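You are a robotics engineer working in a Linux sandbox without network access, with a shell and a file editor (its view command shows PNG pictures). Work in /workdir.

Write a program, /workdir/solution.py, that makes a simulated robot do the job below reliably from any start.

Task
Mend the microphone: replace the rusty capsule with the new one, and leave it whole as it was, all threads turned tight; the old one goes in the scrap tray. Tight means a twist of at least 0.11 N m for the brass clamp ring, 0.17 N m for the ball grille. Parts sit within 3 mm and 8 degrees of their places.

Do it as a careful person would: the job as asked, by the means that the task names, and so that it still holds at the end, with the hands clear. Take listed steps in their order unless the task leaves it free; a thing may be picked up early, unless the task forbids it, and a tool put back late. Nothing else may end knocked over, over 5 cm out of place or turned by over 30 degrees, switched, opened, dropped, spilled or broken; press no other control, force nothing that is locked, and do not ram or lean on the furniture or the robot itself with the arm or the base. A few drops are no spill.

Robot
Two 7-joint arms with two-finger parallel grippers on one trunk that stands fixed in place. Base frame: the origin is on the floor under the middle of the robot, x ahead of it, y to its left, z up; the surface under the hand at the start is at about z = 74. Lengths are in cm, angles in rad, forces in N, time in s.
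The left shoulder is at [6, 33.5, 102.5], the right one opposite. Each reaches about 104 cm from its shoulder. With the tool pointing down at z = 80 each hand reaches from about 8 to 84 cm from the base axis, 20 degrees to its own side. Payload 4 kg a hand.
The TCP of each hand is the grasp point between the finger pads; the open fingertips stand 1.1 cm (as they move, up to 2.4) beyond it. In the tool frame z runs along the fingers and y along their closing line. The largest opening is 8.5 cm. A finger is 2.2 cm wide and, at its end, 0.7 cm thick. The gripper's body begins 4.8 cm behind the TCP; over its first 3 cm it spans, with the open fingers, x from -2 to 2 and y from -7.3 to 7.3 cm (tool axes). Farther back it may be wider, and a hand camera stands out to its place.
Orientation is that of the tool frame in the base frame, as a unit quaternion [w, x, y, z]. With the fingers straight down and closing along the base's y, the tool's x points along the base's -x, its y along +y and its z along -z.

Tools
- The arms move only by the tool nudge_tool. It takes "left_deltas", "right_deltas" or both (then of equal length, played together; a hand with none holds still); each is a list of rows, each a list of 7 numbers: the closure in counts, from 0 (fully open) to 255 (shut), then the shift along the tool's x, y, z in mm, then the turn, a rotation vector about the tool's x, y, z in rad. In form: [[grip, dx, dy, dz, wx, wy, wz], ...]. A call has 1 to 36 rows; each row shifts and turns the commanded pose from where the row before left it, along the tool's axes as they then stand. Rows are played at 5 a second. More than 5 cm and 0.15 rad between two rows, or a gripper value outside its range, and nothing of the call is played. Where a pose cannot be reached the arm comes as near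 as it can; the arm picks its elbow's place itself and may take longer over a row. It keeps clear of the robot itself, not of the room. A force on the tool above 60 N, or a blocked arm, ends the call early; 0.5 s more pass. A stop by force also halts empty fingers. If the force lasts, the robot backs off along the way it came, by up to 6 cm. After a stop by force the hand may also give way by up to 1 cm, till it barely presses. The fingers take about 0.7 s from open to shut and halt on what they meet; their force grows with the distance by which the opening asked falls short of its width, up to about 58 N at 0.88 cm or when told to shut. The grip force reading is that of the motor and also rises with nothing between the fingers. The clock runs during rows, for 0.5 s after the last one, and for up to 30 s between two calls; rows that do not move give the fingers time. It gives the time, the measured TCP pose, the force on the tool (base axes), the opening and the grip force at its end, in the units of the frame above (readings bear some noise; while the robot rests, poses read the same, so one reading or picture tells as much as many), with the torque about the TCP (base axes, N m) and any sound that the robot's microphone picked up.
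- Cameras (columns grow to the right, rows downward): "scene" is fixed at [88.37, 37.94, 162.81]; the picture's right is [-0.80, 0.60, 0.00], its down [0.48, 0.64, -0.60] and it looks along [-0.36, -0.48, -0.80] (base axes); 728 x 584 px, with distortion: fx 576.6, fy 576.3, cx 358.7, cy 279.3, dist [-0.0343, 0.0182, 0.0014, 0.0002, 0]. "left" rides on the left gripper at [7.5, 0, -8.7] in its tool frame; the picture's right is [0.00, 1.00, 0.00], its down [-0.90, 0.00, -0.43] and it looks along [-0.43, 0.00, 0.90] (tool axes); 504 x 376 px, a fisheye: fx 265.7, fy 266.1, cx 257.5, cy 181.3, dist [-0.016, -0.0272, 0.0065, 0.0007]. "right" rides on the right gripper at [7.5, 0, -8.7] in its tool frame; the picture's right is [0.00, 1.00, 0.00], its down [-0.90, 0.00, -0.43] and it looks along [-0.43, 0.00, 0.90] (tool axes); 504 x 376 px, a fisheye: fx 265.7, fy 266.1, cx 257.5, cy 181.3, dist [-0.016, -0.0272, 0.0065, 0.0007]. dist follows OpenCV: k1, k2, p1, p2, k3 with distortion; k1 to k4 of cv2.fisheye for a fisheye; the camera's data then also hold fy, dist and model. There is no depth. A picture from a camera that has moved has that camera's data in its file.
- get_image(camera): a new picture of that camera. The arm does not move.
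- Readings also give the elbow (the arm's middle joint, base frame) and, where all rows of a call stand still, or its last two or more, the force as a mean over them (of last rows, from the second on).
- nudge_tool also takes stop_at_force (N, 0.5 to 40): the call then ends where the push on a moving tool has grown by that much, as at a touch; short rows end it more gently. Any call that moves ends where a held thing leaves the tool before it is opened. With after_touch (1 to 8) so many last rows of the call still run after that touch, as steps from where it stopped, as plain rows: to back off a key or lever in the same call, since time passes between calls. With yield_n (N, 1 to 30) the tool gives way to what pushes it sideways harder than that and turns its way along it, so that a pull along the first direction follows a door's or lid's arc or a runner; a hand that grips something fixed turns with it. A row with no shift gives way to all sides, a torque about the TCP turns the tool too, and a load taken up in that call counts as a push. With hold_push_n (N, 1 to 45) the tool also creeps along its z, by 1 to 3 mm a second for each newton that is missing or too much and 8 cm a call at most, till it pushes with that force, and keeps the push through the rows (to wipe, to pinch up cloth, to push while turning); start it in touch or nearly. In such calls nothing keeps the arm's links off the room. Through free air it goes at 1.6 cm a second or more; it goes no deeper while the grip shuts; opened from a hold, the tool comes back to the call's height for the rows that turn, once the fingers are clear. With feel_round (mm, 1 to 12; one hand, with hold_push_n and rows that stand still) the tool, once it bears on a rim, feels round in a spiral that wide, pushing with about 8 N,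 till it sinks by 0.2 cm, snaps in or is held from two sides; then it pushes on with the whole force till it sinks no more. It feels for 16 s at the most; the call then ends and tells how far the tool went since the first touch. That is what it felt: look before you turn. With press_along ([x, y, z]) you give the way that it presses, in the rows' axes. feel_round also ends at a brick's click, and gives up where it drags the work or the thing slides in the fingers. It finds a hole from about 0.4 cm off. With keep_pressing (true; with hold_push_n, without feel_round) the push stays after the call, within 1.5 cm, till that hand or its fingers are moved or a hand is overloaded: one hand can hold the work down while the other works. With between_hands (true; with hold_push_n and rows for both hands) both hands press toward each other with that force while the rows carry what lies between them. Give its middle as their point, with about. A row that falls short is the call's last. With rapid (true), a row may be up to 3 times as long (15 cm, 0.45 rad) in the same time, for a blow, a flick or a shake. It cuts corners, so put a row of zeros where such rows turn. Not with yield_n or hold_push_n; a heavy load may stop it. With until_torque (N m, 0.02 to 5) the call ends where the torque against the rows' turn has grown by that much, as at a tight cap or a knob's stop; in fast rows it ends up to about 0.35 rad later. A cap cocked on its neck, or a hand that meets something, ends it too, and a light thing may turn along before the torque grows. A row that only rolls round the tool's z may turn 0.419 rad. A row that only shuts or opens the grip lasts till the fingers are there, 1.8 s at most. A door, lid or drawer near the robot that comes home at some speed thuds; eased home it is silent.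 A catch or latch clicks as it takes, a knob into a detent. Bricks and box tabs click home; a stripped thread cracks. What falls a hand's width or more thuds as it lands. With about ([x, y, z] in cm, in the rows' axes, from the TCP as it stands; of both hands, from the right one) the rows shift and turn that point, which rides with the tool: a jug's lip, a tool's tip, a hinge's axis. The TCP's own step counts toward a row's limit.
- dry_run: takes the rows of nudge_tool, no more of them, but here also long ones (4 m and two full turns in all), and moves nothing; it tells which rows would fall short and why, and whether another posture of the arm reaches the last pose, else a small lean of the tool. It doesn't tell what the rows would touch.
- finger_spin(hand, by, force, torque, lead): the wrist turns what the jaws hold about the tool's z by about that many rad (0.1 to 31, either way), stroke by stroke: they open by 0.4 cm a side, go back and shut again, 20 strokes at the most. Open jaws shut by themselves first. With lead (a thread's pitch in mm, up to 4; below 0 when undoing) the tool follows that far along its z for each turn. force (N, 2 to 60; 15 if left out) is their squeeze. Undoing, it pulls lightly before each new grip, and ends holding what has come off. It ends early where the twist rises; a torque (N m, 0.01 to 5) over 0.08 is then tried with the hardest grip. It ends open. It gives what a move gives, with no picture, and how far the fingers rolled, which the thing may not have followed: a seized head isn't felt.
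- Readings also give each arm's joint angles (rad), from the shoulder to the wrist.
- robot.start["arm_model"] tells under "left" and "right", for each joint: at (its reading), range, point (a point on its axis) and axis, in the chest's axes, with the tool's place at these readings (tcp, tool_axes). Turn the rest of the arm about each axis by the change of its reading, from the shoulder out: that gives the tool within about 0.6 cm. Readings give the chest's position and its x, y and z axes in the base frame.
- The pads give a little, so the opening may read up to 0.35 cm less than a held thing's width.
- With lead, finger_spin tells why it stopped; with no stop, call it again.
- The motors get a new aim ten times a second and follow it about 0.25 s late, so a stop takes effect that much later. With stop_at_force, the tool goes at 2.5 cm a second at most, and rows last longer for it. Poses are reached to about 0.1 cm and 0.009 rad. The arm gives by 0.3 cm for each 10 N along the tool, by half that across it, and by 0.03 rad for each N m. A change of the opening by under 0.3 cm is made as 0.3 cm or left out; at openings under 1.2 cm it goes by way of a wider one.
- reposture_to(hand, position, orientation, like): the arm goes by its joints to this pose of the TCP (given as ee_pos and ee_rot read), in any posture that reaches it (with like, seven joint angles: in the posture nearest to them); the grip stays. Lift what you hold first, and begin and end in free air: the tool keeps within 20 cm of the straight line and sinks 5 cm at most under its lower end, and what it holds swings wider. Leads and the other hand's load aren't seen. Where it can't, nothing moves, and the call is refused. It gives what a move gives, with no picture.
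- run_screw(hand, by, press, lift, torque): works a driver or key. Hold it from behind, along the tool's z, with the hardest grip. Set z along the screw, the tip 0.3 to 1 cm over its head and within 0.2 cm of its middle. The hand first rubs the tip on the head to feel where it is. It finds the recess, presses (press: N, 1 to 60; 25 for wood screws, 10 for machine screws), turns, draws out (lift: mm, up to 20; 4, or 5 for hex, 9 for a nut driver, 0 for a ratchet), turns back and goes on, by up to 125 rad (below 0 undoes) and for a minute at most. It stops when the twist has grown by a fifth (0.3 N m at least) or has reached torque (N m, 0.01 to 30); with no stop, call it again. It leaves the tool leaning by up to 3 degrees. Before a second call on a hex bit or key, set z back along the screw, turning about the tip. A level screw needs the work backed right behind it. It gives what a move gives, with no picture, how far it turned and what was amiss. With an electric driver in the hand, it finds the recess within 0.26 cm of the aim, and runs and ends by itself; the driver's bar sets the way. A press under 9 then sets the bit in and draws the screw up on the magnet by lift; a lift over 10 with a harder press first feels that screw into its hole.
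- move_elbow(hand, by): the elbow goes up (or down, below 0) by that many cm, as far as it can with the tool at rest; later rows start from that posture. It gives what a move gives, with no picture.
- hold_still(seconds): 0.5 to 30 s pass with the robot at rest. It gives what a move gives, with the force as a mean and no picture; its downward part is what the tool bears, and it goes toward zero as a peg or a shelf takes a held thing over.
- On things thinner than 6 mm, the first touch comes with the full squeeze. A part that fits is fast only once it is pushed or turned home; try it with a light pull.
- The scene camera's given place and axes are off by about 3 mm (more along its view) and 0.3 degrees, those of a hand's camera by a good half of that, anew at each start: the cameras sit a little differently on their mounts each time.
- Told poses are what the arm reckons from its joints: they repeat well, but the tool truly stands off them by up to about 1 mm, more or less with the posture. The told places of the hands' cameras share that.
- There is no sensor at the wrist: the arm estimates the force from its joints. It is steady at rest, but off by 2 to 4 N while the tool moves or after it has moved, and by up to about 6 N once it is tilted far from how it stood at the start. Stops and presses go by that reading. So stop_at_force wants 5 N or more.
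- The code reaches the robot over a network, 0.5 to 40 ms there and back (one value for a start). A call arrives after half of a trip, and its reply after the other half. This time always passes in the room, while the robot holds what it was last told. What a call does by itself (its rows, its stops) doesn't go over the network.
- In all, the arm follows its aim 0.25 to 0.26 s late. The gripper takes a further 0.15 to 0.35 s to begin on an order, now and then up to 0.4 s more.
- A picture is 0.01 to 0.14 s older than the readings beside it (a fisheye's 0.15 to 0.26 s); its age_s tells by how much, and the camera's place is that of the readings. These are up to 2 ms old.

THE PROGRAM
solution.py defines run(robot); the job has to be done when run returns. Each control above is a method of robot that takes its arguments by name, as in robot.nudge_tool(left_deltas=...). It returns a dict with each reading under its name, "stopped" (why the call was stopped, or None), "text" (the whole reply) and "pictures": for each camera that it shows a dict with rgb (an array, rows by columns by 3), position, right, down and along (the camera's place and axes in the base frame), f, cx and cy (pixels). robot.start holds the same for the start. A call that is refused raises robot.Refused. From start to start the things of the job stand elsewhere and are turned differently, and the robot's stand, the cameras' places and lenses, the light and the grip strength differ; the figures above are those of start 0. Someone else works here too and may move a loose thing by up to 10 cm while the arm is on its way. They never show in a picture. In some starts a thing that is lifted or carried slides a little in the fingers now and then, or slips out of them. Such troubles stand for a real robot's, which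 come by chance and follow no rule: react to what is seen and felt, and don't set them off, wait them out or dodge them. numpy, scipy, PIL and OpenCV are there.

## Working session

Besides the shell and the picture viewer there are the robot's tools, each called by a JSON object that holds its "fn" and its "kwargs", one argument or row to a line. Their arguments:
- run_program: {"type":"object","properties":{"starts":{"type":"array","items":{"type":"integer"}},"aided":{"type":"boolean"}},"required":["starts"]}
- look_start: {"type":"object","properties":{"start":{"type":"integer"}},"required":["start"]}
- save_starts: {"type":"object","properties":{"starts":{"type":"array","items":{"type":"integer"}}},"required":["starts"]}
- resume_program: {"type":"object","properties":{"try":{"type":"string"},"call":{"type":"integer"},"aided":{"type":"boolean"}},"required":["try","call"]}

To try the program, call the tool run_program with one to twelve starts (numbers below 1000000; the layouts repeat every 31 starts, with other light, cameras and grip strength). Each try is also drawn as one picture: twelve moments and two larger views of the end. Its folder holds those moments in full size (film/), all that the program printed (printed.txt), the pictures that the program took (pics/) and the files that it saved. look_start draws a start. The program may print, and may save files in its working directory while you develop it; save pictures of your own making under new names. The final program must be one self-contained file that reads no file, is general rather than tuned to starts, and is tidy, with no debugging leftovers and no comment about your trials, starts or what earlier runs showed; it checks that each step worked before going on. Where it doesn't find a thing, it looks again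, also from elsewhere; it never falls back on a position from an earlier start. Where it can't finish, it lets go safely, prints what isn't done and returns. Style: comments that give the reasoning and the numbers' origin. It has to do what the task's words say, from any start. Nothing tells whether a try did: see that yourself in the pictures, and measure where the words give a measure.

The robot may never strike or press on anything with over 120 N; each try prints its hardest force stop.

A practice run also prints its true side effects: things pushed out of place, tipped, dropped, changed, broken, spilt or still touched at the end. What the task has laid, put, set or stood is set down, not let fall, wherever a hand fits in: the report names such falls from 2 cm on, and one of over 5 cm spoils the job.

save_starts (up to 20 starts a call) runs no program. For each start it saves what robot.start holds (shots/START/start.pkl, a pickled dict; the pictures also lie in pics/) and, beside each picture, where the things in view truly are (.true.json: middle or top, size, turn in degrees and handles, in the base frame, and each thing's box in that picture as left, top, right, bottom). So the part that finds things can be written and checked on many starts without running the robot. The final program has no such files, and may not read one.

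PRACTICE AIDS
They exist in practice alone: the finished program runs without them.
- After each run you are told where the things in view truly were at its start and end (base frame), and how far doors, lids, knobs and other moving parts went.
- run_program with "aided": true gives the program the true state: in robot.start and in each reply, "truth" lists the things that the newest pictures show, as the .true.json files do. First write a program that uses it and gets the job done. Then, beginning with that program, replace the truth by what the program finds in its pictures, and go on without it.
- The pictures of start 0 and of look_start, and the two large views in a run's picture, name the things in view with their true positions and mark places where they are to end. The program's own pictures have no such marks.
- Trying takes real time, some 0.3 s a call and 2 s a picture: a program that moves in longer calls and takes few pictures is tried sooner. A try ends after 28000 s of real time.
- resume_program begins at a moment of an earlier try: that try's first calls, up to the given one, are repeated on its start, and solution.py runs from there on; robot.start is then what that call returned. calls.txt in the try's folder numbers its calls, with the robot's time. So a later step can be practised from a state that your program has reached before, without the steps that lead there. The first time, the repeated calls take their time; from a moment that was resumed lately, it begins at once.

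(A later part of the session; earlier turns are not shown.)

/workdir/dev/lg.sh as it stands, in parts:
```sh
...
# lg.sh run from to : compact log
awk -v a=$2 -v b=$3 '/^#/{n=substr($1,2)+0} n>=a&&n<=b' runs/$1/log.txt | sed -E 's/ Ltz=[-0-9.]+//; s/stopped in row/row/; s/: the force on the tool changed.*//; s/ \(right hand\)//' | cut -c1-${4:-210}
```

{"fn": "run_program", "kwargs": {
  "starts": [262,263,264,265,266,267,268,269,270,271,272,256],
  "aided": true
}}

```text
start 262: the program ran to its end; ended at 470 s after 292 calls; force stops 0; side effects: mr leaflet is still touched; picture: runs/043_start262/film.png
truly, at the start (base frame, cm): new capsule middle [57.8, -13.1, 76.7], turned 118.0 degrees; ball grille middle [59.0, 6.0, 89.7], turned 90.0 degrees; scrap tray top [62.5, 30.0, 74.4], turned 86.0 degrees; microphone leaflet middle [38.5, 11.8, 87.3], turned 81.0 degrees; capsule block middle [57.8, -13.1, 74.9], turned 118.0 degrees; microphone handle middle [59.0, 6.0, 82.0], turned 90.0 degrees; service stand middle [59.0, 6.0, 76.8], turned 90.0 degrees
truly, at the end (base frame, cm): black pop filter middle [63.7, -21.9, 75.4], turned -89.0 degrees; new capsule middle [57.9, -13.2, 76.7], turned 119.0 degrees; brass clamp ring middle [59.0, 6.0, 88.3], turned 92.0 degrees; ball grille middle [67.6, -12.7, 76.8], turned -67.0 degrees; rusty capsule middle [59.0, 6.0, 89.3], turned 90.0 degrees; scrap tray top [62.5, 30.0, 74.4], turned 86.0 degrees; capsule block middle [57.8, -13.1, 74.9], turned 118.0 degrees; microphone handle middle [59.0, 6.0, 82.0], turned 90.0 degrees; service stand middle [59.0, 6.0, 76.8], turned 90.0 degrees; microphone leaflet middle [31.0, 14.9, 87.3], turned 65.0 degrees
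topple trouble the right arm fell short
Trouble: the right arm fell short.
ball grille fetched: True, truly (array([66.5, -6.9, 79.8]), 0)
ball grille toppled: [ 67.6 -12.7  76.8] tilt 151
Trouble: the ball grille wasn't gripped.
Trouble: the fingers met something at the ball grille.
Trouble: the fingers met something at the ball grille.
Trouble: the fingers met something at the ball grille.
ball grille fetched: False, truly (array([ 67.6, -12.7,  76.8]), 151)
pop filter toppled: [ 67.5 -24.1  75.6] tilt 90
Trouble: the pop filter had fallen over, and has been set upright.
pop filter fetched: True, truly (array([ 64.4, -29.5,  78.3]), 0)
Trouble: the new capsule wasn't found.
Trouble: the new capsule wasn't found.
Trouble: the new capsule wasn't found.
Trouble: the new capsule wasn't found.
real 2467 s, cpu 29 s

start 263: the program ran to its end; ended at 627 s after 353 calls; force stops 0; side effects: none; picture: runs/043_start263/film.png
truly, at the start (base frame, cm): new capsule middle [63.3, -26.0, 76.7], turned 67.0 degrees; ball grille middle [59.0, -14.0, 89.7], turned 90.0 degrees; scrap tray top [62.3, 6.5, 74.4], turned 89.0 degrees; microphone handle middle [59.0, -14.0, 82.0], turned 90.0 degrees; microphone leaflet middle [37.5, -7.7, 87.3], turned 95.0 degrees; capsule block middle [63.3, -26.0, 74.9], turned 67.0 degrees; service stand middle [59.0, -14.0, 76.8], turned 90.0 degrees; scrap tray middle [62.3, 6.5, 75.2], turned 89.0 degrees
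truly, at the end (base frame, cm): black pop filter middle [61.5, -36.5, 75.4], turned 74.0 degrees; new capsule middle [63.3, -26.0, 76.7], turned 67.0 degrees; brass clamp ring middle [59.1, -14.0, 88.3], turned 89.0 degrees; ball grille middle [53.4, -30.0, 76.9], turned 157.0 degrees; rusty capsule middle [59.1, -14.0, 89.3], turned 89.0 degrees; scrap tray top [62.3, 6.5, 74.4], turned 89.0 degrees; capsule block middle [63.3, -26.0, 74.9], turned 67.0 degrees; microphone handle middle [59.1, -14.0, 82.0], turned 89.0 degrees; service stand middle [59.1, -14.0, 76.8], turned 90.0 degrees; microphone leaflet middle [37.4, -7.7, 87.3], turned 95.0 degrees
ball grille toppled: [ 50.6 -34.2  76.8] tilt 149
Trouble: the ball grille had fallen over, and has been set upright.
Trouble: the ball grille had fallen over, and has been set upright.
ball grille fetched: True, truly (array([ 53.1, -31.7,  79.9]), 0)
ball grille toppled: [ 53.6 -34.5  76.8] tilt 149
Trouble: the ball grille had fallen over, and has been set upright.
Trouble: the ball grille had fallen over, and has been set upright.
ball grille fetched: True, truly (array([ 53.6, -31.2,  79.8]), 0)
topple trouble the right arm fell short
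pop filter fetched: True, truly (array([ 61.6, -36.5,  78.4]), 0)
Trouble: the new capsule wasn't found.
Trouble: the new capsule wasn't found.
Trouble: the new capsule wasn't found.
Trouble: the new capsule wasn't found.
real 3067 s, cpu 34 s

start 264: the program ran to its end; ended at 532 s after 320 calls; force stops 0; side effects: mr leaflet is still touched; picture: runs/043_start264/film.png
truly, at the start (base frame, cm): new capsule middle [60.0, -24.6, 76.7], turned 111.0 degrees; ball grille middle [59.0, -4.0, 89.7], turned 90.0 degrees; scrap tray top [52.7, 11.8, 74.4], turned 75.0 degrees; microphone leaflet middle [32.6, -5.9, 87.3], turned 90.0 degrees; microphone handle middle [59.0, -4.0, 82.0], turned 90.0 degrees; scrap tray middle [52.7, 11.8, 75.2], turned 75.0 degrees; service stand middle [59.0, -4.0, 76.8], turned 90.0 degrees; capsule block middle [60.0, -24.6, 74.9], turned 111.0 degrees
truly, at the end (base frame, cm): black pop filter middle [53.1, -18.0, 75.4], turned -89.0 degrees; new capsule middle [60.0, -24.6, 76.7], turned 111.0 degrees; brass clamp ring middle [59.1, -4.0, 88.3], turned 90.0 degrees; ball grille middle [65.8, -42.4, 76.8], turned -157.0 degrees; rusty capsule middle [59.1, -4.0, 89.3], turned 90.0 degrees; scrap tray top [52.7, 11.8, 74.4], turned 75.0 degrees; capsule block middle [60.0, -24.6, 74.9], turned 111.0 degrees; microphone handle middle [59.1, -4.0, 82.0], turned 90.0 degrees; service stand middle [59.1, -4.0, 76.8], turned 90.0 degrees
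ball grille toppled: [ 65.8 -42.4  76.8] tilt 149
Trouble: the fingers met something at the ball grille.
Trouble: the fingers met something at the ball grille.
Trouble: the ball grille wasn't gripped.
Trouble: the fingers met something at the ball grille.
ball grille fetched: False, truly (array([ 65.8, -42.4,  76.8]), 149)
pop filter toppled: [ 54.2 -39.5  75.6] tilt 90
Trouble: the right arm stopped in row 1 (right hand): the held thing left the tool; the commanded pose is now the measured one.
Trouble: the pop filter has left the fingers.
Trouble: the pop filter had fallen over, and has been set upright.
Trouble: the right arm stopped in row 1 (right hand): the held thing left the tool; the commanded pose is now the measured one.
pop filter fetched: False, truly (array([ 53.1, -40.2,  76.6]), 0)
Trouble: the new capsule wasn't found.
Trouble: the new capsule wasn't found.
Trouble: the new capsule wasn't found.
Trouble: the new capsule wasn't found.
real 2848 s, cpu 27 s

start 265: the program ran to its end; ended at 589 s after 337 calls; force stops 0; side effects: mr leaflet is still touched; picture: runs/043_start265/film.png
truly, at the start (base frame, cm): new capsule middle [63.8, -15.8, 76.7], turned 97.0 degrees; ball grille middle [59.0, -4.0, 89.7], turned 90.0 degrees; scrap tray top [60.8, 12.9, 74.4], turned 129.0 degrees; microphone leaflet middle [36.9, 1.4, 87.3], turned 98.0 degrees; microphone handle middle [59.0, -4.0, 82.0], turned 90.0 degrees; scrap tray middle [60.8, 12.9, 75.2], turned 129.0 degrees; capsule block middle [63.8, -15.8, 74.9], turned 97.0 degrees; service stand middle [59.0, -4.0, 76.8], turned 90.0 degrees
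truly, at the end (base frame, cm): black pop filter middle [53.6, -19.5, 75.4], turned -64.0 degrees; new capsule middle [63.8, -15.8, 76.7], turned 97.0 degrees; brass clamp ring middle [59.1, -4.0, 88.3], turned 90.0 degrees; ball grille middle [53.3, -13.1, 76.8], turned -130.0 degrees; rusty capsule middle [59.1, -4.0, 89.3], turned 90.0 degrees; scrap tray top [60.8, 12.9, 74.4], turned 129.0 degrees; capsule block middle [63.8, -15.8, 74.9], turned 97.0 degrees; microphone handle middle [59.1, -4.0, 82.0], turned 90.0 degrees; service stand middle [59.1, -4.0, 76.8], turned 90.0 degrees
ball grille toppled: [ 55.5 -23.2  76.7] tilt 121
Trouble: the ball grille had fallen over, and has been set upright.
ball grille fetched: True, truly (array([ 54. , -23.3,  79.8]), 0)
ball grille toppled: [ 50.1 -26.1  76.8] tilt 151
Trouble: the fingers met something at the ball grille.
Trouble: the ball grille wasn't gripped.
Trouble: the ball grille had fallen over, and has been set upright.
Trouble: the fingers met something at the ball grille.
ball grille fetched: False, truly (array([ 53.6, -14. ,  76.8]), 163)
pop filter toppled: [ 52.7 -19.8  75.6] tilt 90
Trouble: the pop filter had fallen over, and has been set upright.
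pop filter fetched: True, truly (array([ 53.2, -20.8,  78.4]), 0)
Trouble: the new capsule wasn't found.
Trouble: the new capsule wasn't found.
Trouble: the new capsule wasn't found.
Trouble: the new capsule wasn't found.
real 3447 s, cpu 34 s

start 266: the program ran to its end; ended at 562 s after 330 calls; force stops 0; side effects: none; picture: runs/043_start266/film.png
truly, at the start (base frame, cm): new capsule middle [57.1, -10.9, 76.7], turned 87.0 degrees; ball grille middle [59.0, 6.0, 89.7], turned 90.0 degrees; scrap tray top [58.6, 28.0, 74.4], turned 120.0 degrees; microphone leaflet middle [37.3, 17.2, 87.3], turned 86.0 degrees; scrap tray middle [58.6, 28.0, 75.2], turned 120.0 degrees; microphone handle middle [59.0, 6.0, 82.0], turned 90.0 degrees; capsule block middle [57.1, -10.9, 74.9], turned 87.0 degrees; service stand middle [59.0, 6.0, 76.8], turned 90.0 degrees
truly, at the end (base frame, cm): black pop filter middle [63.9, -19.2, 75.4], turned -30.0 degrees; new capsule middle [57.1, -10.9, 76.7], turned 87.0 degrees; brass clamp ring middle [59.0, 6.0, 88.3], turned 90.0 degrees; ball grille middle [62.7, -9.0, 76.7], turned 4.0 degrees; rusty capsule middle [59.0, 6.0, 89.3], turned 90.0 degrees; scrap tray top [58.6, 28.0, 74.4], turned 120.0 degrees; microphone handle middle [59.0, 6.0, 82.0], turned 90.0 degrees; capsule block middle [57.1, -10.9, 74.9], turned 87.0 degrees; service stand middle [59.0, 6.0, 76.8], turned 90.0 degrees; microphone leaflet middle [37.3, 17.2, 87.3], turned 86.0 degrees; scrap tray middle [58.6, 28.0, 75.2], turned 120.0 degrees
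ball grille toppled: [ 67.1 -11.7  76.8] tilt 149
Trouble: the ball grille wasn't gripped.
Trouble: the ball grille had fallen over, and has been set upright.
Trouble: the ball grille had fallen over, and has been set upright.
Trouble: the ball grille wasn't gripped.
ball grille fetched: False, truly (array([66.5, -8.7, 76.8]), 86)
pop filter toppled: [ 62.3 -27.8  75.6] tilt 90
Trouble: the pop filter had fallen over, and has been set upright.
Trouble: the right arm stopped in row 1 (right hand): the held thing left the tool; the commanded pose is now the measured one.
pop filter fetched: True, truly (array([ 63.8, -19.4,  78.4]), 0)
park trouble the pop filter has left the fingers
Trouble: the new capsule wasn't found.
Trouble: the new capsule wasn't found.
Trouble: the new capsule wasn't found.
Trouble: the new capsule wasn't found.
real 2903 s, cpu 29 s

start 267: the program ran to its end; ended at 349 s after 217 calls; force stops 0; side effects: none; picture: runs/043_start267/film.png
truly, at the start (base frame, cm): new capsule middle [66.4, -29.1, 76.7], turned 71.0 degrees; ball grille middle [69.0, -9.0, 89.7], turned 90.0 degrees; scrap tray top [67.2, 12.5, 74.4], turned 110.0 degrees; microphone leaflet middle [46.2, -10.0, 87.3], turned 82.0 degrees; microphone handle middle [69.0, -9.0, 82.0], turned 90.0 degrees; capsule block middle [66.4, -29.1, 74.9], turned 71.0 degrees; scrap tray middle [67.2, 12.5, 75.2], turned 110.0 degrees; service stand middle [69.0, -9.0, 76.8], turned 90.0 degrees
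truly, at the end (base frame, cm): black pop filter middle [63.0, -38.7, 75.4], turned -1.0 degrees; new capsule middle [66.4, -29.1, 76.7], turned 71.0 degrees; brass clamp ring middle [69.1, -9.0, 88.3], turned 90.0 degrees; ball grille middle [60.5, -49.2, 76.8], turned 110.0 degrees; rusty capsule middle [69.1, -9.0, 89.3], turned 90.0 degrees; scrap tray top [67.2, 12.5, 74.4], turned 110.0 degrees; microphone handle middle [69.1, -9.0, 82.0], turned 90.0 degrees; capsule block middle [66.4, -29.1, 74.9], turned 71.0 degrees; service stand middle [69.0, -9.0, 76.8], turned 90.0 degrees
ball grille toppled: [ 60.5 -49.2  76.8] tilt 163
Trouble: the ball grille wasn't gripped.
Trouble: the ball grille wasn't gripped.
Trouble: the fingers met something at the ball grille.
Trouble: the fingers met something at the ball grille.
ball grille fetched: False, truly (array([ 60.5, -49.2,  76.8]), 163)
topple trouble the right arm fell short
pop filter fetched: True, truly (array([ 63.2, -38.8,  78.3]), 0)
Trouble: the new capsule wasn't found.
Trouble: the new capsule wasn't found.
Trouble: the new capsule wasn't found.
Trouble: the new capsule wasn't found.
real 2135 s, cpu 24 s

start 268: the program ran to its end; ended at 583 s after 333 calls; force stops 0; side effects: none; picture: runs/043_start268/film.png
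truly, at the start (base frame, cm): new capsule middle [72.5, -26.1, 76.7], turned 56.0 degrees; ball grille middle [69.0, -14.0, 89.7], turned 90.0 degrees; scrap tray top [63.6, 2.4, 74.4], turned 84.0 degrees; microphone leaflet middle [45.7, -16.5, 87.3], turned 94.0 degrees; microphone handle middle [69.0, -14.0, 82.0], turned 90.0 degrees
truly, at the end (base frame, cm): black pop filter middle [63.2, -31.4, 75.4], turned 2.0 degrees; new capsule middle [72.5, -26.1, 76.7], turned 56.0 degrees; brass clamp ring middle [69.0, -14.0, 88.3], turned 91.0 degrees; ball grille middle [63.1, -42.2, 76.9], turned 114.0 degrees; rusty capsule middle [69.0, -14.0, 89.3], turned 91.0 degrees; scrap tray top [63.6, 2.4, 74.4], turned 84.0 degrees; capsule block middle [72.5, -26.1, 74.9], turned 56.0 degrees; microphone handle middle [69.0, -14.0, 82.0], turned 91.0 degrees; service stand middle [69.0, -14.0, 76.8], turned 90.0 degrees; microphone leaflet middle [41.4, -15.9, 87.3], turned 85.0 degrees
ball grille toppled: [ 63.2 -29.7  76.6] tilt 79
Trouble: the ball grille had fallen over, and has been set upright.
ball grille fetched: True, truly (array([ 62.6, -40. ,  79.9]), 0)
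ball grille toppled: [ 62.6 -33.3  76.8] tilt 149
Trouble: the fingers met something at the ball grille.
Trouble: the ball grille had fallen over, and has been set upright.
Trouble: the ball grille had fallen over, and has been set upright.
Trouble: the ball grille had fallen over, and has been set upright.
ball grille fetched: False, truly (array([ 63.1, -42.2,  76.9]), 0)
topple trouble the right arm fell short
pop filter fetched: True, truly (array([ 63.4, -29.8,  78.4]), 0)
Trouble: the new capsule wasn't found.
Trouble: the new capsule wasn't found.
Trouble: the new capsule wasn't found.
Trouble: the new capsule wasn't found.
real 3032 s, cpu 34 s

start 269: the program ran to its end; ended at 458 s after 281 calls; force stops 0; side effects: none; picture: runs/043_start269/film.png
truly, at the start (base frame, cm): new capsule middle [62.3, -10.7, 76.7], turned 70.0 degrees; ball grille middle [64.0, 6.0, 89.7], turned 90.0 degrees; scrap tray top [64.4, 29.5, 74.4], turned 77.0 degrees; microphone leaflet middle [40.6, 9.0, 87.3], turned 80.0 degrees; microphone handle middle [64.0, 6.0, 82.0], turned 90.0 degrees; capsule block middle [62.3, -10.7, 74.9], turned 70.0 degrees; service stand middle [64.0, 6.0, 76.8], turned 90.0 degrees
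truly, at the end (base frame, cm): black pop filter middle [58.5, -20.8, 75.4], turned -108.0 degrees; new capsule middle [62.4, -10.5, 76.7], turned 70.0 degrees; brass clamp ring middle [64.1, 5.9, 88.3], turned 89.0 degrees; ball grille middle [72.9, -18.4, 76.8], turned -102.0 degrees; rusty capsule middle [64.1, 5.9, 89.3], turned 89.0 degrees; scrap tray top [64.4, 29.5, 74.4], turned 77.0 degrees; microphone handle middle [64.1, 5.9, 82.0], turned 89.0 degrees; capsule block middle [62.4, -10.5, 74.9], turned 70.0 degrees; service stand middle [64.1, 5.9, 76.8], turned 90.0 degrees
topple trouble the right arm fell short
ball grille fetched: True, truly (array([ 66.7, -20.6,  79.8]), 0)
ball grille toppled: [ 72.9 -18.4  76.8] tilt 151
Trouble: the ball grille wasn't gripped.
Trouble: the ball grille wasn't gripped.
Trouble: the fingers met something at the ball grille.
Trouble: the fingers met something at the ball grille.
ball grille fetched: False, truly (array([ 72.9, -18.4,  76.8]), 151)
pop filter toppled: [ 67.6 -27.9  75.6] tilt 90
Trouble: the pop filter had fallen over, and has been set upright.
pop filter fetched: True, truly (array([ 67.7, -28. ,  78.4]), 0)
Trouble: the new capsule wasn't found.
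Trouble: the new capsule wasn't found.
Trouble: the new capsule wasn't found.
Trouble: the new capsule wasn't found.
real 2288 s, cpu 26 s

start 270: the program ran to its end; ended at 445 s after 270 calls; force stops 0; side effects: mr leaflet is still touched; picture: runs/043_start270/film.png
truly, at the start (base frame, cm): new capsule middle [62.0, -18.9, 76.7], turned 55.0 degrees; ball grille middle [64.0, 1.0, 89.7], turned 90.0 degrees; scrap tray top [69.1, 20.1, 74.4], turned 76.0 degrees; microphone leaflet middle [38.8, 8.4, 87.3], turned 93.0 degrees; microphone handle middle [64.0, 1.0, 82.0], turned 90.0 degrees; service stand middle [64.0, 1.0, 76.8], turned 90.0 degrees; scrap tray middle [69.1, 20.1, 75.2], turned 76.0 degrees
truly, at the end (base frame, cm): black pop filter middle [67.8, -28.0, 75.4], turned -89.0 degrees; new capsule middle [62.0, -18.9, 76.7], turned 55.0 degrees; brass clamp ring middle [64.0, 1.0, 88.3], turned 90.0 degrees; ball grille middle [70.0, -18.6, 76.8], turned 136.0 degrees; rusty capsule middle [64.0, 1.0, 89.3], turned 90.0 degrees; scrap tray top [69.1, 20.1, 74.4], turned 76.0 degrees; microphone handle middle [64.0, 1.0, 82.0], turned 90.0 degrees; capsule block middle [62.0, -18.9, 74.9], turned 55.0 degrees; service stand middle [64.0, 1.0, 76.8], turned 90.0 degrees
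ball grille toppled: [ 70.  -18.6  76.8] tilt 149
Trouble: the ball grille has left the fingers.
Trouble: the fingers met something at the ball grille.
Trouble: the ball grille wasn't gripped.
Trouble: the fingers met something at the ball grille.
ball grille fetched: False, truly (array([ 70. , -18.6,  76.8]), 149)
pop filter toppled: [ 72.3 -29.6  75.6] tilt 90
Trouble: the pop filter had fallen over, and has been set upright.
pop filter fetched: True, truly (array([ 68. , -35.6,  78.3]), 0)
Trouble: the new capsule wasn't found.
Trouble: the new capsule wasn't found.
Trouble: the new capsule wasn't found.
Trouble: the new capsule wasn't found.
real 2364 s, cpu 24 s

start 271: the program ran to its end; ended at 613 s after 343 calls; force stops 0; side effects: none; picture: runs/043_start271/film.png
truly, at the start (base frame, cm): new capsule middle [68.8, -27.1, 76.7], turned 109.0 degrees; ball grille middle [64.0, -14.0, 89.7], turned 90.0 degrees; scrap tray top [65.6, 3.2, 74.4], turned 75.0 degrees; microphone leaflet middle [40.3, -20.2, 87.3], turned 92.0 degrees; microphone handle middle [64.0, -14.0, 82.0], turned 90.0 degrees; scrap tray middle [65.6, 3.2, 75.2], turned 75.0 degrees; capsule block middle [68.8, -27.1, 74.9], turned 109.0 degrees; service stand middle [64.0, -14.0, 76.8], turned 90.0 degrees
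truly, at the end (base frame, cm): black pop filter middle [63.8, -36.6, 75.4], turned 0.0 degrees; new capsule middle [68.8, -27.1, 76.7], turned 109.0 degrees; brass clamp ring middle [64.1, -14.0, 88.3], turned 90.0 degrees; ball grille middle [58.0, -27.9, 76.9], turned -93.0 degrees; rusty capsule middle [64.1, -14.0, 89.3], turned 90.0 degrees; scrap tray top [65.6, 3.2, 74.4], turned 75.0 degrees; capsule block middle [68.8, -27.1, 74.9], turned 109.0 degrees; microphone handle middle [64.1, -14.0, 82.0], turned 90.0 degrees; service stand middle [64.1, -14.0, 76.8], turned 90.0 degrees; microphone leaflet middle [38.4, -18.0, 87.3], turned 87.0 degrees
ball grille toppled: [ 54.8 -32.2  76.8] tilt 149
Trouble: the ball grille had fallen over, and has been set upright.
Trouble: the ball grille had fallen over, and has been set upright.
ball grille fetched: True, truly (array([ 59.1, -31.5,  79.8]), 0)
ball grille toppled: [ 56.9 -29.9  76.6] tilt 79
Trouble: the ball grille had fallen over, and has been set upright.
ball grille fetched: True, truly (array([ 59.5, -31.2,  79.8]), 0)
pop filter toppled: [ 63.2 -43.6  75.6] tilt 90
Trouble: the pop filter had fallen over, and has been set upright.
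pop filter fetched: True, truly (array([ 63.9, -44.8,  78.3]), 0)
Trouble: the new capsule wasn't found.
Trouble: the new capsule wasn't found.
Trouble: the new capsule wasn't found.
Trouble: the new capsule wasn't found.
real 3196 s, cpu 31 s

start 272: the program ran to its end; ended at 586 s after 330 calls; force stops 0; side effects: none; picture: runs/043_start272/film.png
truly, at the start (base frame, cm): new capsule middle [73.3, -26.0, 76.7], turned 62.0 degrees; ball grille middle [69.0, -9.0, 89.7], turned 90.0 degrees; scrap tray top [70.8, 7.1, 74.4], turned 98.0 degrees; microphone leaflet middle [48.6, -21.1, 87.3], turned 87.0 degrees; microphone handle middle [69.0, -9.0, 82.0], turned 90.0 degrees; capsule block middle [73.3, -26.0, 74.9], turned 62.0 degrees
truly, at the end (base frame, cm): black pop filter middle [64.9, -33.0, 75.4], turned -1.0 degrees; new capsule middle [73.3, -26.0, 76.7], turned 62.0 degrees; brass clamp ring middle [69.0, -8.9, 88.3], turned 90.0 degrees; ball grille middle [63.0, -22.7, 76.9], turned 30.0 degrees; rusty capsule middle [69.0, -8.9, 89.3], turned 90.0 degrees; scrap tray top [70.8, 7.1, 74.4], turned 98.0 degrees; capsule block middle [73.3, -26.0, 74.9], turned 62.0 degrees; microphone handle middle [69.0, -8.9, 82.0], turned 90.0 degrees; service stand middle [69.0, -8.9, 76.8], turned 90.0 degrees; microphone leaflet middle [48.1, -21.1, 87.3], turned 87.0 degrees
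ball grille toppled: [ 61.  -33.1  76.8] tilt 149
Trouble: the ball grille had fallen over, and has been set upright.
Trouble: the ball grille had fallen over, and has been set upright.
Trouble: the ball grille had fallen over, and has been set upright.
ball grille fetched: True, truly (array([ 63.1, -27. ,  79.9]), 0)
ball grille toppled: [ 63.2 -30.4  76.6] tilt 79
Trouble: the ball grille had fallen over, and has been set upright.
ball grille fetched: True, truly (array([ 63. , -24.9,  79.8]), 0)
topple trouble the right arm fell short
pop filter fetched: True, truly (array([ 65.3, -33.2,  78.3]), 0)
Trouble: the new capsule wasn't found.
Trouble: the new capsule wasn't found.
Trouble: the new capsule wasn't found.
Trouble: the new capsule wasn't found.
real 3131 s, cpu 33 s

start 256: the program ran to its end; ended at 421 s after 252 calls; force stops 0; side effects: none; picture: runs/043_start256/film.png
truly, at the start (base frame, cm): new capsule middle [61.0, -17.2, 76.7], turned 70.0 degrees; ball grille middle [59.0, -4.0, 89.7], turned 90.0 degrees; scrap tray top [63.2, 17.1, 74.4], turned 57.0 degrees; microphone leaflet middle [36.6, -1.5, 87.3], turned 103.0 degrees; microphone handle middle [59.0, -4.0, 82.0], turned 90.0 degrees; scrap tray middle [63.2, 17.1, 75.2], turned 57.0 degrees; service stand middle [59.0, -4.0, 76.8], turned 90.0 degrees
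truly, at the end (base frame, cm): black pop filter middle [66.2, -26.5, 75.4], turned -2.0 degrees; new capsule middle [61.0, -17.2, 76.7], turned 70.0 degrees; brass clamp ring middle [59.0, -4.0, 88.3], turned 90.0 degrees; ball grille middle [53.0, -34.2, 76.9], turned -152.0 degrees; rusty capsule middle [59.0, -4.0, 89.3], turned 90.0 degrees; scrap tray top [63.2, 17.1, 74.4], turned 57.0 degrees; capsule block middle [61.0, -17.2, 74.9], turned 70.0 degrees; microphone handle middle [59.0, -4.0, 82.0], turned 90.0 degrees; service stand middle [59.0, -4.0, 76.8], turned 90.0 degrees; microphone leaflet middle [36.6, -1.5, 87.3], turned 103.0 degrees
ball grille toppled: [ 53.4 -32.   76.7] tilt 95
Trouble: the ball grille isn't where it was.
Trouble: the ball grille isn't where it was.
Trouble: the ball grille has left the fingers.
Trouble: the ball grille had fallen over, and has been set upright.
ball grille fetched: False, truly (array([ 53. , -34.2,  76.9]), 0)
topple trouble the right arm stopped in row 18 (right hand): the held thing left the tool; the commanded pose is now the measured one
pop filter fetched: True, truly (array([ 66.6, -26.6,  78.3]), 0)
Trouble: the new capsule wasn't found.
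Trouble: the new capsule wasn't found.
Trouble: the new capsule wasn't found.
Trouble: the new capsule wasn't found.
real 2208 s, cpu 25 s
```

```bash
cd /workdir; for s in 262 264 265 268 270 271; do echo "== $s"; grep -n -E " L\[" runs/043_start$s/log.txt | sed -E 's/ j7=.* (TRUTH.*)/ \1/' | cut -c1-200 | head -6; done; echo; awk '/fetch:capsule/{f=1} f' runs/043_start262/log.txt | sed -E 's/ Ltz=[-0-9.]+//' | cut -c1-220 | head -40
```

```text
== 262
1:start N[57.8,-13.1,76.7]y118t0 G[59.0,6.0,89.7]y90t0 L[38.5,11.8,87.3]y81t0 B[57.8,-13.1,74.9]y118t0 H[59.0,6.0,82.0]y90t0 S[59.0,6.0,76.8]y90t0
131:#100 t=197.2 (20) fetch:grille/pick_lying:grille/travel R p=[42.92,-7.15,84.05] TRUTH L[37.2,12.1,87.3]y78t0
132:#101 t=199.1 (12) fetch:grille/pick_lying:grille/descend:grille R p=[42.89,-7.02,81.74] TRUTH L[36.4,12.4,87.3]y77t0
138:#106 t=203.2 (7) recover R p=[42.9,-7.02,81.77] TRUTH L[36.2,12.5,87.3]y76t0
151:#117 t=224.7 (17) fetch:grille/pick_lying:grille/travel R p=[39.04,-6.83,84.02] TRUTH L[35.1,12.7,87.3]y74t0
152:#118 t=228.5 (21) fetch:grille/pick_lying:grille/descend:grille R p=[38.94,-6.78,76.86] TRUTH L[32.7,14.0,87.3]y68t0
== 264
1:start N[60.0,-24.6,76.7]y111t0 G[59.0,-4.0,89.7]y90t0 L[32.6,-5.9,87.3]y90t0 H[59.0,-4.0,82.0]y90t0 T[52.7,11.8,75.2]y75t0 S[59.0,-4.0,76.8]y90t0 B[60.0,-24.6,74.9]y111t0
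83:#58 t=132.2 (16) fetch:grille/pick_lying:grille/travel R p=[39.69,12.24,84.03] TRUTH G[65.8,-42.4,76.8]y-157t149 L[31.1,-6.2,87.3]y93t0
84:#59 t=133.6 (7) fetch:grille/pick_lying:grille/descend:grille R p=[39.75,12.18,82.78] TRUTH G[65.9,-42.4,76.8]y-157t149 L[30.7,-6.3,87.3]y94t0
90:#64 t=137.7 (4) recover R p=[39.77,12.19,82.95] TRUTH L[30.6,-6.3,87.3]y94t0
91:#65 t=139.4 (7) recover/travel R p=[39.74,12.2,95.67] TRUTH L[30.5,-6.3,87.3]y94t0
102:#74 t=158.3 (11) fetch:grille/pick_lying:grille/travel R p=[36.67,11.7,84.0] TRUTH G[65.9,-42.4,76.8]y-157t149 L[29.3,-6.6,87.3]y97t0
== 265
1:start N[63.8,-15.8,76.7]y97t0 G[59.0,-4.0,89.7]y90t0 L[36.9,1.4,87.3]y98t0 H[59.0,-4.0,82.0]y90t0 T[60.8,12.9,75.2]y129t0 B[63.8,-15.8,74.9]y97t0 S[59.0,-4.0,76.8]y90t0
85:#62 t=154.8 (15) fetch:grille/stand_up:grille/descend:grille R p=[53.33,-21.04,76.95] TRUTH L[36.8,1.4,87.3]y98t0
143:#113 t=247.4 (22) fetch:grille/pick_lying:grille/travel R p=[46.39,-15.59,84.03] TRUTH L[35.6,1.3,87.3]y95t0
144:#114 t=249.8 (14) fetch:grille/pick_lying:grille/descend:grille R p=[46.34,-15.65,80.32] TRUTH L[34.1,1.4,87.3]y92t0
150:#119 t=253.9 (6) recover R p=[46.38,-15.64,80.36] TRUTH L[33.9,1.4,87.3]y91t0
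163:#130 t=274.6 (14) fetch:grille/pick_lying:grille/travel R p=[41.57,-16.51,83.99] TRUTH L[32.6,1.5,87.3]y88t0
== 268
1:start N[72.5,-26.1,76.7]y56t0 G[69.0,-14.0,89.7]y90t0 L[45.7,-16.5,87.3]y94t0 H[69.0,-14.0,82.0]y90t0
54:#33 t=82.9 (6)  R p=[63.29,-30.26,78.12] TRUTH G[63.8,-29.7,77.9]y148t67 L[45.6,-16.4,87.3]y94t0
55:#34 t=84.0 (7)  R p=[63.28,-30.27,78.13] TRUTH G[63.2,-29.7,76.6]y151t79 L[45.5,-16.4,87.3]y94t0
143:#112 t=231.7 (21) fetch:grille/pick_lying:grille/travel R p=[53.73,-33.97,83.95] TRUTH L[44.1,-16.5,87.3]y91t0
144:#113 t=235.4 (25) fetch:grille/pick_lying:grille/descend:grille R p=[53.73,-33.9,76.98] TRUTH L[41.6,-15.9,87.3]y85t0
150:#118 t=239.5 (7) recover R p=[53.75,-33.98,77.05] TRUTH L[41.4,-15.9,87.3]y85t0
== 270
1:start N[62.0,-18.9,76.7]y55t0 G[64.0,1.0,89.7]y90t0 L[38.8,8.4,87.3]y93t0 H[64.0,1.0,82.0]y90t0 S[64.0,1.0,76.8]y90t0 T[69.1,20.1,75.2]y76t0
95:#69 t=147.8 (15) fetch:grille/pick_lying:grille/travel R p=[45.57,26.27,84.16] TRUTH L[37.9,8.2,87.3]y95t0
96:#70 t=149.7 (7) fetch:grille/pick_lying:grille/descend:grille R p=[45.44,26.28,81.73] TRUTH L[36.8,7.9,87.3]y97t0
102:#75 t=153.9 (5) recover R p=[45.52,26.29,81.86] TRUTH L[36.6,7.9,87.3]y97t0
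114:#85 t=175.9 (14) fetch:grille/pick_lying:grille/travel R p=[41.5,26.77,84.24] TRUTH L[35.5,7.7,87.3]y100t0
115:#86 t=179.4 (12) fetch:grille/pick_lying:grille/descend:grille R p=[41.38,26.73,76.65] TRUTH L[33.0,6.5,87.3]y106t0
== 271
1:start N[68.8,-27.1,76.7]y109t0 G[64.0,-14.0,89.7]y90t0 L[40.3,-20.2,87.3]y92t0 H[64.0,-14.0,82.0]y90t0 T[65.6,3.2,75.2]y75t0 B[68.8,-27.1,74.9]y109t0 S[64.0,-14.0,76.8]y90t0
59:#37 t=95.8 (27)  R p=[58.1,-30.82,85.85] TRUTH G[58.3,-30.7,85.6]y95t67 L[40.2,-20.1,87.3]y91t0
60:#38 t=96.7 (7)  R p=[57.98,-30.71,78.03] TRUTH G[58.3,-30.6,77.8]y95t67 L[38.4,-18.0,87.3]y87t0

#220 t=401.0 (8) fetch:capsule/search/travel R p=[57.59,-13.1,95.52] j7=-0.46 f=[-1.1,0.4,2.3] tz=0.03 w=8.51 ff=0.0 Lz=83.3 Lfz=8.9
#221 PIC right fetch:capsule/search 
     find wooden block [ 57.81 -12.91  74.  ] q=0.96 
     find new capsule none
#222 t=402.2 (3) fetch:capsule/search/lookouts/release/press_handle L p=[59.05,6.13,83.3] j7=2.63 f=[3.4,-3.5,8.9] tz=-0.31 w=3.17 ff=46.9
#223 t=403.7 (4) fetch:capsule/search/lookouts/release L p=[59.05,6.13,83.3] j7=2.63 f=[3.2,-3.3,8.9] tz=-0.31 w=8.51 ff=0.1
#224 t=407.8 (9) fetch:capsule/search/lookouts/release L p=[45.01,42.02,115.03] j7=1.77 f=[-0.3,-0.4,-0.4] tz=-0.01 w=8.51 ff=0.0
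#225 PIC scene fetch:capsule/search/lookouts 
     find wooden block [ 57.64 -13.03  74.  ] q=0.80 
#226 t=409.0 (3) fetch:capsule/search/travel R p=[57.66,-12.99,95.48] j7=-0.46 f=[0.7,-0.1,1.2] tz=0.04 w=8.51 ff=0.0 Lz=115.04 Lfz=-0.5
#227 PIC right fetch:capsule/search 
     find wooden block [ 57.84 -12.91  74.  ] q=0.93 
     find new capsule none
#228 t=411.1 (5) fetch:capsule/search/travel R p=[58.92,-8.91,102.94] j7=-0.50 f=[-0.7,0.7,0.6] tz=0.06 w=8.51 ff=0.0 Lz=115.05 Lfz=0.5
#229 PIC right fetch:capsule/search 
     find wooden block [ 57.88 -12.92  74.  ] q=0.83 
     find new capsule none
#230 t=413.6 (4) fetch:capsule/search/travel R p=[58.94,14.08,102.92] j7=-0.76 f=[-0.3,-2.3,-1.0] tz=0.06 w=8.51 ff=0.0 Lz=115.04 Lfz=-0.1
#231 PIC right fetch:capsule/search 
     find wooden block [ 58.   -13.03  74.  ] q=0.87 
     find new capsule none
#232 t=416.8 (6) fetch:capsule/search/travel R p=[56.95,-28.99,103.1] j7=-0.14 f=[-0.4,0.1,1.7] tz=0.01 w=8.51 ff=0.1 Lz=115.04 Lfz=-0.1
#233 PIC right fetch:capsule/search 
     find wooden block [ 57.81 -12.81  74.  ] q=0.95 
     find new capsule none
#234 t=418.9 (4) fetch:capsule/search/travel R p=[66.98,-13.94,102.95] j7=-0.34 f=[1.2,-0.9,0.9] tz=0.05 w=8.51 ff=0.2 Lz=115.04 Lfz=-0.7
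#235 PIC right fetch:capsule/search 
     find wooden block [ 57.91 -12.78  74.  ] q=0.86 
     find new capsule none
PRINT Trouble: the new capsule wasn't found.
#236 PIC scene  
#237 PIC right  
#238 PIC left  
#239 t=422.4 (4) recover R p=[66.95,-13.97,102.98] j7=-0.34 f=[0.7,0.0,0.2] tz=0.03 w=8.51 ff=0.2 Lz=115.04 Lfz=-0.7
#240 t=423.1 (2) recover R p=[66.95,-13.97,102.97] j7=-0.34 f=[0.7,0.0,0.2] tz=0.04 w=8.51 ff=0.1 Lz=115.04 Lfz=-0.7
#241 t=424.0 (2) recover/travel R p=[66.92,-14.06,95.56] j7=-0.35 f=[-1.6,0.4,1.2] tz=-0.08 w=8.51 ff=0.0 Lz=115.04 Lfz=-1.1
#242 t=425.1 (2) fetch:capsule/search/travel R p=[57.68,-13.2,95.46] j7=-0.45 f=[0.0,0.1,-0.6] tz=0.08 w=8.51 ff=0.1 Lz=115.03 Lfz=-1.3
#243 PIC right fetch:capsule/search 
     find wooden block [ 57.78 -12.92  74.  ] q=0.95 
     find new capsule none
```

```bash
cd /workdir; for s in 262 263 264 265 266 267 268 269 270 271 272 256; do echo "== $s"; grep -E "TOPPLED|POSTURE|Trouble|find ball" runs/043_start$s/log.txt | grep -v "new capsule" | sed -E 's/PRINT Trouble: /   T: /; s/ball grille/G/; s/pop filter/F/' | cut -c1-110 | awk '/TOPPLED F/{exit} {print}'; done
```

```text
== 262
   T: the right arm fell short.
     find G [67.35 -6.32 79.45] q=0.47 tilt 155 az -149
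     POSTURE G [66.46 -6.88 74.  ] q=0.50 
TOPPLED G [ 67.6 -12.7  76.8] 151
     find G [ 57.   -10.48  77.38] q=0.38 tilt 105 az -60
     POSTURE G [ 55.49 -14.29  77.38] q=0.52 tilt 105 az 30
   T: the G wasn't gripped.
     find G [43.53 -9.75 76.  ] q=0.27 tilt 80 az 84
     POSTURE G [ 42.81 -10.24  76.  ] q=0.40 tilt 80 az 90
   T: the fingers met something at the G.
     find G [39.63 -9.35 77.38] q=0.28 tilt 105 az 92
     POSTURE G [38.47 -9.92 76.  ] q=0.44 tilt 80 az 81
   T: the fingers met something at the G.
     find G [32.99 -8.09 77.38] q=0.28 tilt 105 az 86
     POSTURE G [32.26 -8.17 77.38] q=0.39 tilt 105 az 82
   T: the fingers met something at the G.
== 263
TOPPLED G [ 50.6 -34.2  76.8] 149
     find G [ 50.64 -33.04  79.45] q=0.46 tilt 155 az -103
     POSTURE G [ 50.24 -33.01  79.45] q=0.51 tilt 155 az -91
   T: the G had fallen over, and has been set upright.
     find G [ 52.97 -20.29  79.45] q=0.34 tilt 155 az -146
     POSTURE G [ 52.49 -18.08  77.38] q=0.53 tilt 105 az -98
   T: the G had fallen over, and has been set upright.
     find G [ 53.02 -31.85  74.  ] q=0.41 
     POSTURE G [ 53.14 -31.78  74.  ] q=0.59 
TOPPLED G [ 53.6 -34.5  76.8] 149
     find G [ 53.45 -33.41  79.45] q=0.49 tilt 155 az -94
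     POSTURE G [ 52.74 -33.26  79.45] q=0.73 tilt 155 az -59
   T: the G had fallen over, and has been set upright.
     find G [ 52.38 -18.24  77.38] q=0.47 tilt 105 az -88
     POSTURE G [ 52.67 -18.46  77.38] q=0.42 tilt 105 az -92
   T: the G had fallen over, and has been set upright.
     find G [ 53.37 -31.22  74.  ] q=0.45 
     POSTURE G [ 53.35 -31.24  74.  ] q=0.57 
     find G [ 53.26 -29.99  74.  ] q=0.45 
== 264
TOPPLED G [ 65.8 -42.4  76.8] 149
     find G [41.83 11.68 76.  ] q=0.31 tilt 80 az 148
     POSTURE G [40.   15.34 76.  ] q=0.41 tilt 80 az -96
   T: the fingers met something at the G.
     find G [37.12 14.92 76.  ] q=0.30 tilt 80 az -92
     POSTURE G [36.93 14.85 76.  ] q=0.42 tilt 80 az -93
   T: the fingers met something at the G.
     find G [32.21 14.27 77.38] q=0.27 tilt 105 az -99
     POSTURE G [31.31 14.45 77.38] q=0.44 tilt 105 az -91
   T: the G wasn't gripped.
     find G [ 38.99 -20.9   78.58] q=0.26 tilt 130 az -131
     POSTURE G [ 38.43 -25.6   77.38] q=0.37 tilt 105 az 121
   T: the fingers met something at the G.
== 265
TOPPLED G [ 55.5 -23.2  76.7] 121
     find G [ 55.72 -21.49  79.45] q=0.50 tilt 155 az -89
     POSTURE G [ 55.48 -20.95  78.58] q=0.52 tilt 130 az -90
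   T: the G had fallen over, and has been set upright.
     find G [ 54.02 -23.3   74.  ] q=0.46 
     POSTURE G [ 54.03 -23.24  74.  ] q=0.62 
TOPPLED G [ 50.1 -26.1  76.8] 151
     find G [ 47.74 -18.49  76.  ] q=0.32 tilt 80 az 103
     POSTURE G [ 47.01 -18.74  76.  ] q=0.42 tilt 80 az 101
   T: the fingers met something at the G.
     find G [ 44.3 -17.3  76. ] q=0.26 tilt 80 az 174
     POSTURE G [ 41.95 -19.68  76.  ] q=0.41 tilt 80 az 99
   T: the G wasn't gripped.
     find G [ 51.18 -24.89  79.45] q=0.50 tilt 155 az -131
     POSTURE G [ 50.89 -24.81  79.45] q=0.70 tilt 155 az -120
   T: the G had fallen over, and has been set upright.
     find G [ 35.97 -19.33  76.  ] q=0.29 tilt 80 az 84
     POSTURE G [ 35.1  -19.75  76.  ] q=0.44 tilt 80 az 89
   T: the fingers met something at the G.
== 266
TOPPLED G [ 67.1 -11.7  76.8] 149
     find G [ 57.68 -13.49  77.38] q=0.41 tilt 105 az 88
     POSTURE G [ 54.7  -10.72  77.38] q=0.52 tilt 105 az -4
   T: the G wasn't gripped.
     find G [ 66.87 -12.25  79.45] q=0.54 tilt 155 az 74
     POSTURE G [ 67.15 -10.28  79.45] q=0.68 tilt 155 az -96
   T: the G had fallen over, and has been set upright.
     find G [65.18 -1.7  79.74] q=0.42 tilt 180 az 0
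     POSTURE G [64.62 -1.33 79.45] q=0.59 tilt 155 az -57
   T: the G had fallen over, and has been set upright.
     find G [ 66.91 -11.19  76.  ] q=0.47 tilt 80 az 97
     POSTURE G [67.14 -8.75 79.45] q=0.39 tilt 155 az -174
   T: the G wasn't gripped.
== 267
TOPPLED G [ 60.5 -49.2  76.8] 163
     find G [ 66.2  -30.47  79.45] q=0.32 tilt 155 az 27
     POSTURE G [ 63.92 -28.08  77.38] q=0.52 tilt 105 az -20
   T: the G wasn't gripped.
     find G [ 52.25 -31.42  77.38] q=0.27 tilt 105 az 104
     POSTURE G [ 50.39 -31.34  76.  ] q=0.39 tilt 80 az 84
   T: the G wasn't gripped.
     find G [ 44.92 -30.8   77.38] q=0.28 tilt 105 az 91
     POSTURE G [ 43.56 -31.14  76.  ] q=0.41 tilt 80 az 81
   T: the fingers met something at the G.
     find G [ 40.4  -29.92  77.38] q=0.28 tilt 105 az 88
     POSTURE G [ 38.86 -30.01  76.  ] q=0.43 tilt 80 az 74
   T: the fingers met something at the G.
     find G none
== 268
TOPPLED G [ 63.2 -29.7  76.6] 79
     find G [ 64.95 -27.32  76.  ] q=0.35 tilt 80 az -128
     POSTURE G [ 65.07 -27.45  76.  ] q=0.43 tilt 80 az -127
   T: the G had fallen over, and has been set upright.
     find G [ 62.57 -39.86  74.  ] q=0.42 
     POSTURE G [ 62.58 -40.03  74.  ] q=0.61 
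TOPPLED G [ 62.6 -33.3  76.8] 149
     find G [ 55.54 -36.31  77.38] q=0.30 tilt 105 az 111
     POSTURE G [ 54.24 -37.13  76.  ] q=0.45 tilt 80 az 100
   T: the fingers met something at the G.
     find G [ 63.22 -32.01  79.45] q=0.42 tilt 155 az -123
     POSTURE G [ 62.82 -31.91  79.45] q=0.69 tilt 155 az -92
   T: the G had fallen over, and has been set upright.
     find G [ 61.52 -23.53  79.45] q=0.62 tilt 155 az -22
     POSTURE G [ 61.54 -24.02  79.45] q=0.52 tilt 155 az -26
   T: the G had fallen over, and has been set upright.
     find G [ 61.07 -30.45  76.  ] q=0.44 tilt 80 az 61
     POSTURE G [ 62.11 -30.32  78.58] q=0.56 tilt 130 az 74
   T: the G had fallen over, and has been set upright.
     find G [ 63.14 -42.16  74.  ] q=0.63 
== 269
     find G [ 66.55 -20.37  74.  ] q=0.47 
TOPPLED G [ 72.9 -18.4  76.8] 151
     find G [63.7  -8.27 77.38] q=0.43 tilt 105 az -110
     POSTURE G [60.03 -9.72 77.38] q=0.52 tilt 105 az -21
   T: the G wasn't gripped.
     find G [64.19 -8.   76.  ] q=0.29 tilt 80 az -110
     POSTURE G [60.03 -9.56 77.38] q=0.55 tilt 105 az -21
   T: the G wasn't gripped.
     find G [ 46.57 -12.36  77.38] q=0.28 tilt 105 az 104
     POSTURE G [ 45.08 -12.62  76.  ] q=0.39 tilt 80 az 88
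   T: the fingers met something at the G.
     find G [ 44.29 -11.19  76.  ] q=0.28 tilt 80 az 165
     POSTURE G [ 41.54 -13.22  76.  ] q=0.40 tilt 80 az 84
   T: the fingers met something at the G.
== 270
TOPPLED G [ 70.  -18.6  76.8] 149
     find G [46.88 40.44 79.45] q=0.45 tilt 155 az 179
     POSTURE G [41.89 40.44 79.45] q=0.04 tilt 155 az 28
   T: the G has left the fingers.
     find G [47.84 27.86 76.  ] q=0.37 tilt 80 az -177
     POSTURE G [45.71 29.58 76.  ] q=0.41 tilt 80 az -95
   T: the fingers met something at the G.
     find G [42.44 29.61 77.38] q=0.32 tilt 105 az -97
     POSTURE G [41.23 29.94 76.  ] q=0.42 tilt 80 az -87
   T: the G wasn't gripped.
     find G [35.87 28.71 77.38] q=0.28 tilt 105 az -94
     POSTURE G [35.11 28.69 77.38] q=0.44 tilt 105 az -87
   T: the fingers met something at the G.
== 271
TOPPLED G [ 54.8 -32.2  76.8] 149
     find G [ 55.99 -31.34  79.45] q=0.47 tilt 155 az -149
     POSTURE G [ 55.86 -31.36  79.45] q=0.70 tilt 155 az -140
   T: the G had fallen over, and has been set upright.
     find G [ 57.47 -21.49  79.45] q=0.38 tilt 155 az 115
     POSTURE G [ 57.07 -17.11  76.  ] q=0.43 tilt 80 az -89
   T: the G had fallen over, and has been set upright.
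     find G [ 59.7  -30.99  79.45] q=0.44 tilt 155 az -137
     POSTURE G [ 58.98 -31.56  74.  ] q=0.64 
TOPPLED G [ 56.9 -29.9  76.6] 79
     find G [ 58.65 -27.74  76.  ] q=0.32 tilt 80 az -131
     POSTURE G [ 58.69 -27.76  76.  ] q=0.45 tilt 80 az -132
   T: the G had fallen over, and has been set upright.
     find G [ 59.54 -31.22  74.  ] q=0.51 
     POSTURE G [ 59.41 -31.33  74.  ] q=0.61 
== 272
TOPPLED G [ 61.  -33.1  76.8] 149
     find G [ 61.22 -31.77  78.58] q=0.31 tilt 130 az -125
     POSTURE G [ 61.41 -32.    79.45] q=0.57 tilt 155 az -118
   T: the G had fallen over, and has been set upright.
     find G [ 62.95 -17.8   79.45] q=0.52 tilt 155 az -164
     POSTURE G [ 62.66 -16.91  79.45] q=0.59 tilt 155 az -111
   T: the G had fallen over, and has been set upright.
     find G [ 62.64 -16.04  79.45] q=0.26 tilt 155 az 167
     POSTURE G [ 61.87 -13.62  78.58] q=0.50 tilt 130 az -92
   T: the G had fallen over, and has been set upright.
     find G [ 63.   -26.91  74.  ] q=0.46 
     POSTURE G [ 63.1 -26.8  74. ] q=0.57 
TOPPLED G [ 63.2 -30.4  76.6] 79
     find G [ 63.07 -30.91  79.45] q=0.35 tilt 155 az 34
     POSTURE G [ 64.44 -27.76  76.  ] q=0.43 tilt 80 az -116
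   T: the G had fallen over, and has been set upright.
     find G [ 62.89 -24.86  74.  ] q=0.46 
     POSTURE G [ 63.05 -24.85  74.  ] q=0.54 
     find G [ 62.93 -22.58  74.  ] q=0.49 
== 256
TOPPLED G [ 53.4 -32.   76.7] 95
     find G [ 53.47 -32.44  79.45] q=0.40 tilt 155 az 63
     POSTURE G [ 53.55 -31.12  79.74] q=0.37 tilt 180 az 0
   T: the G isn't where it was.
     find G [ 53.52 -32.34  79.45] q=0.39 tilt 155 az 63
     POSTURE G [ 53.52 -31.12  79.74] q=0.39 tilt 180 az 0
   T: the G isn't where it was.
     find G [ 53.47 -32.41  79.45] q=0.39 tilt 155 az 63
     POSTURE G [ 53.95 -29.81  79.45] q=0.36 tilt 155 az -108
   T: the G has left the fingers.
     find G [ 52.55 -32.81  78.58] q=0.49 tilt 130 az 108
     POSTURE G [ 51.95 -33.04  78.58] q=0.61 tilt 130 az 92
   T: the G had fallen over, and has been set upright.
     find G [ 52.96 -34.08  74.  ] q=0.54 
```

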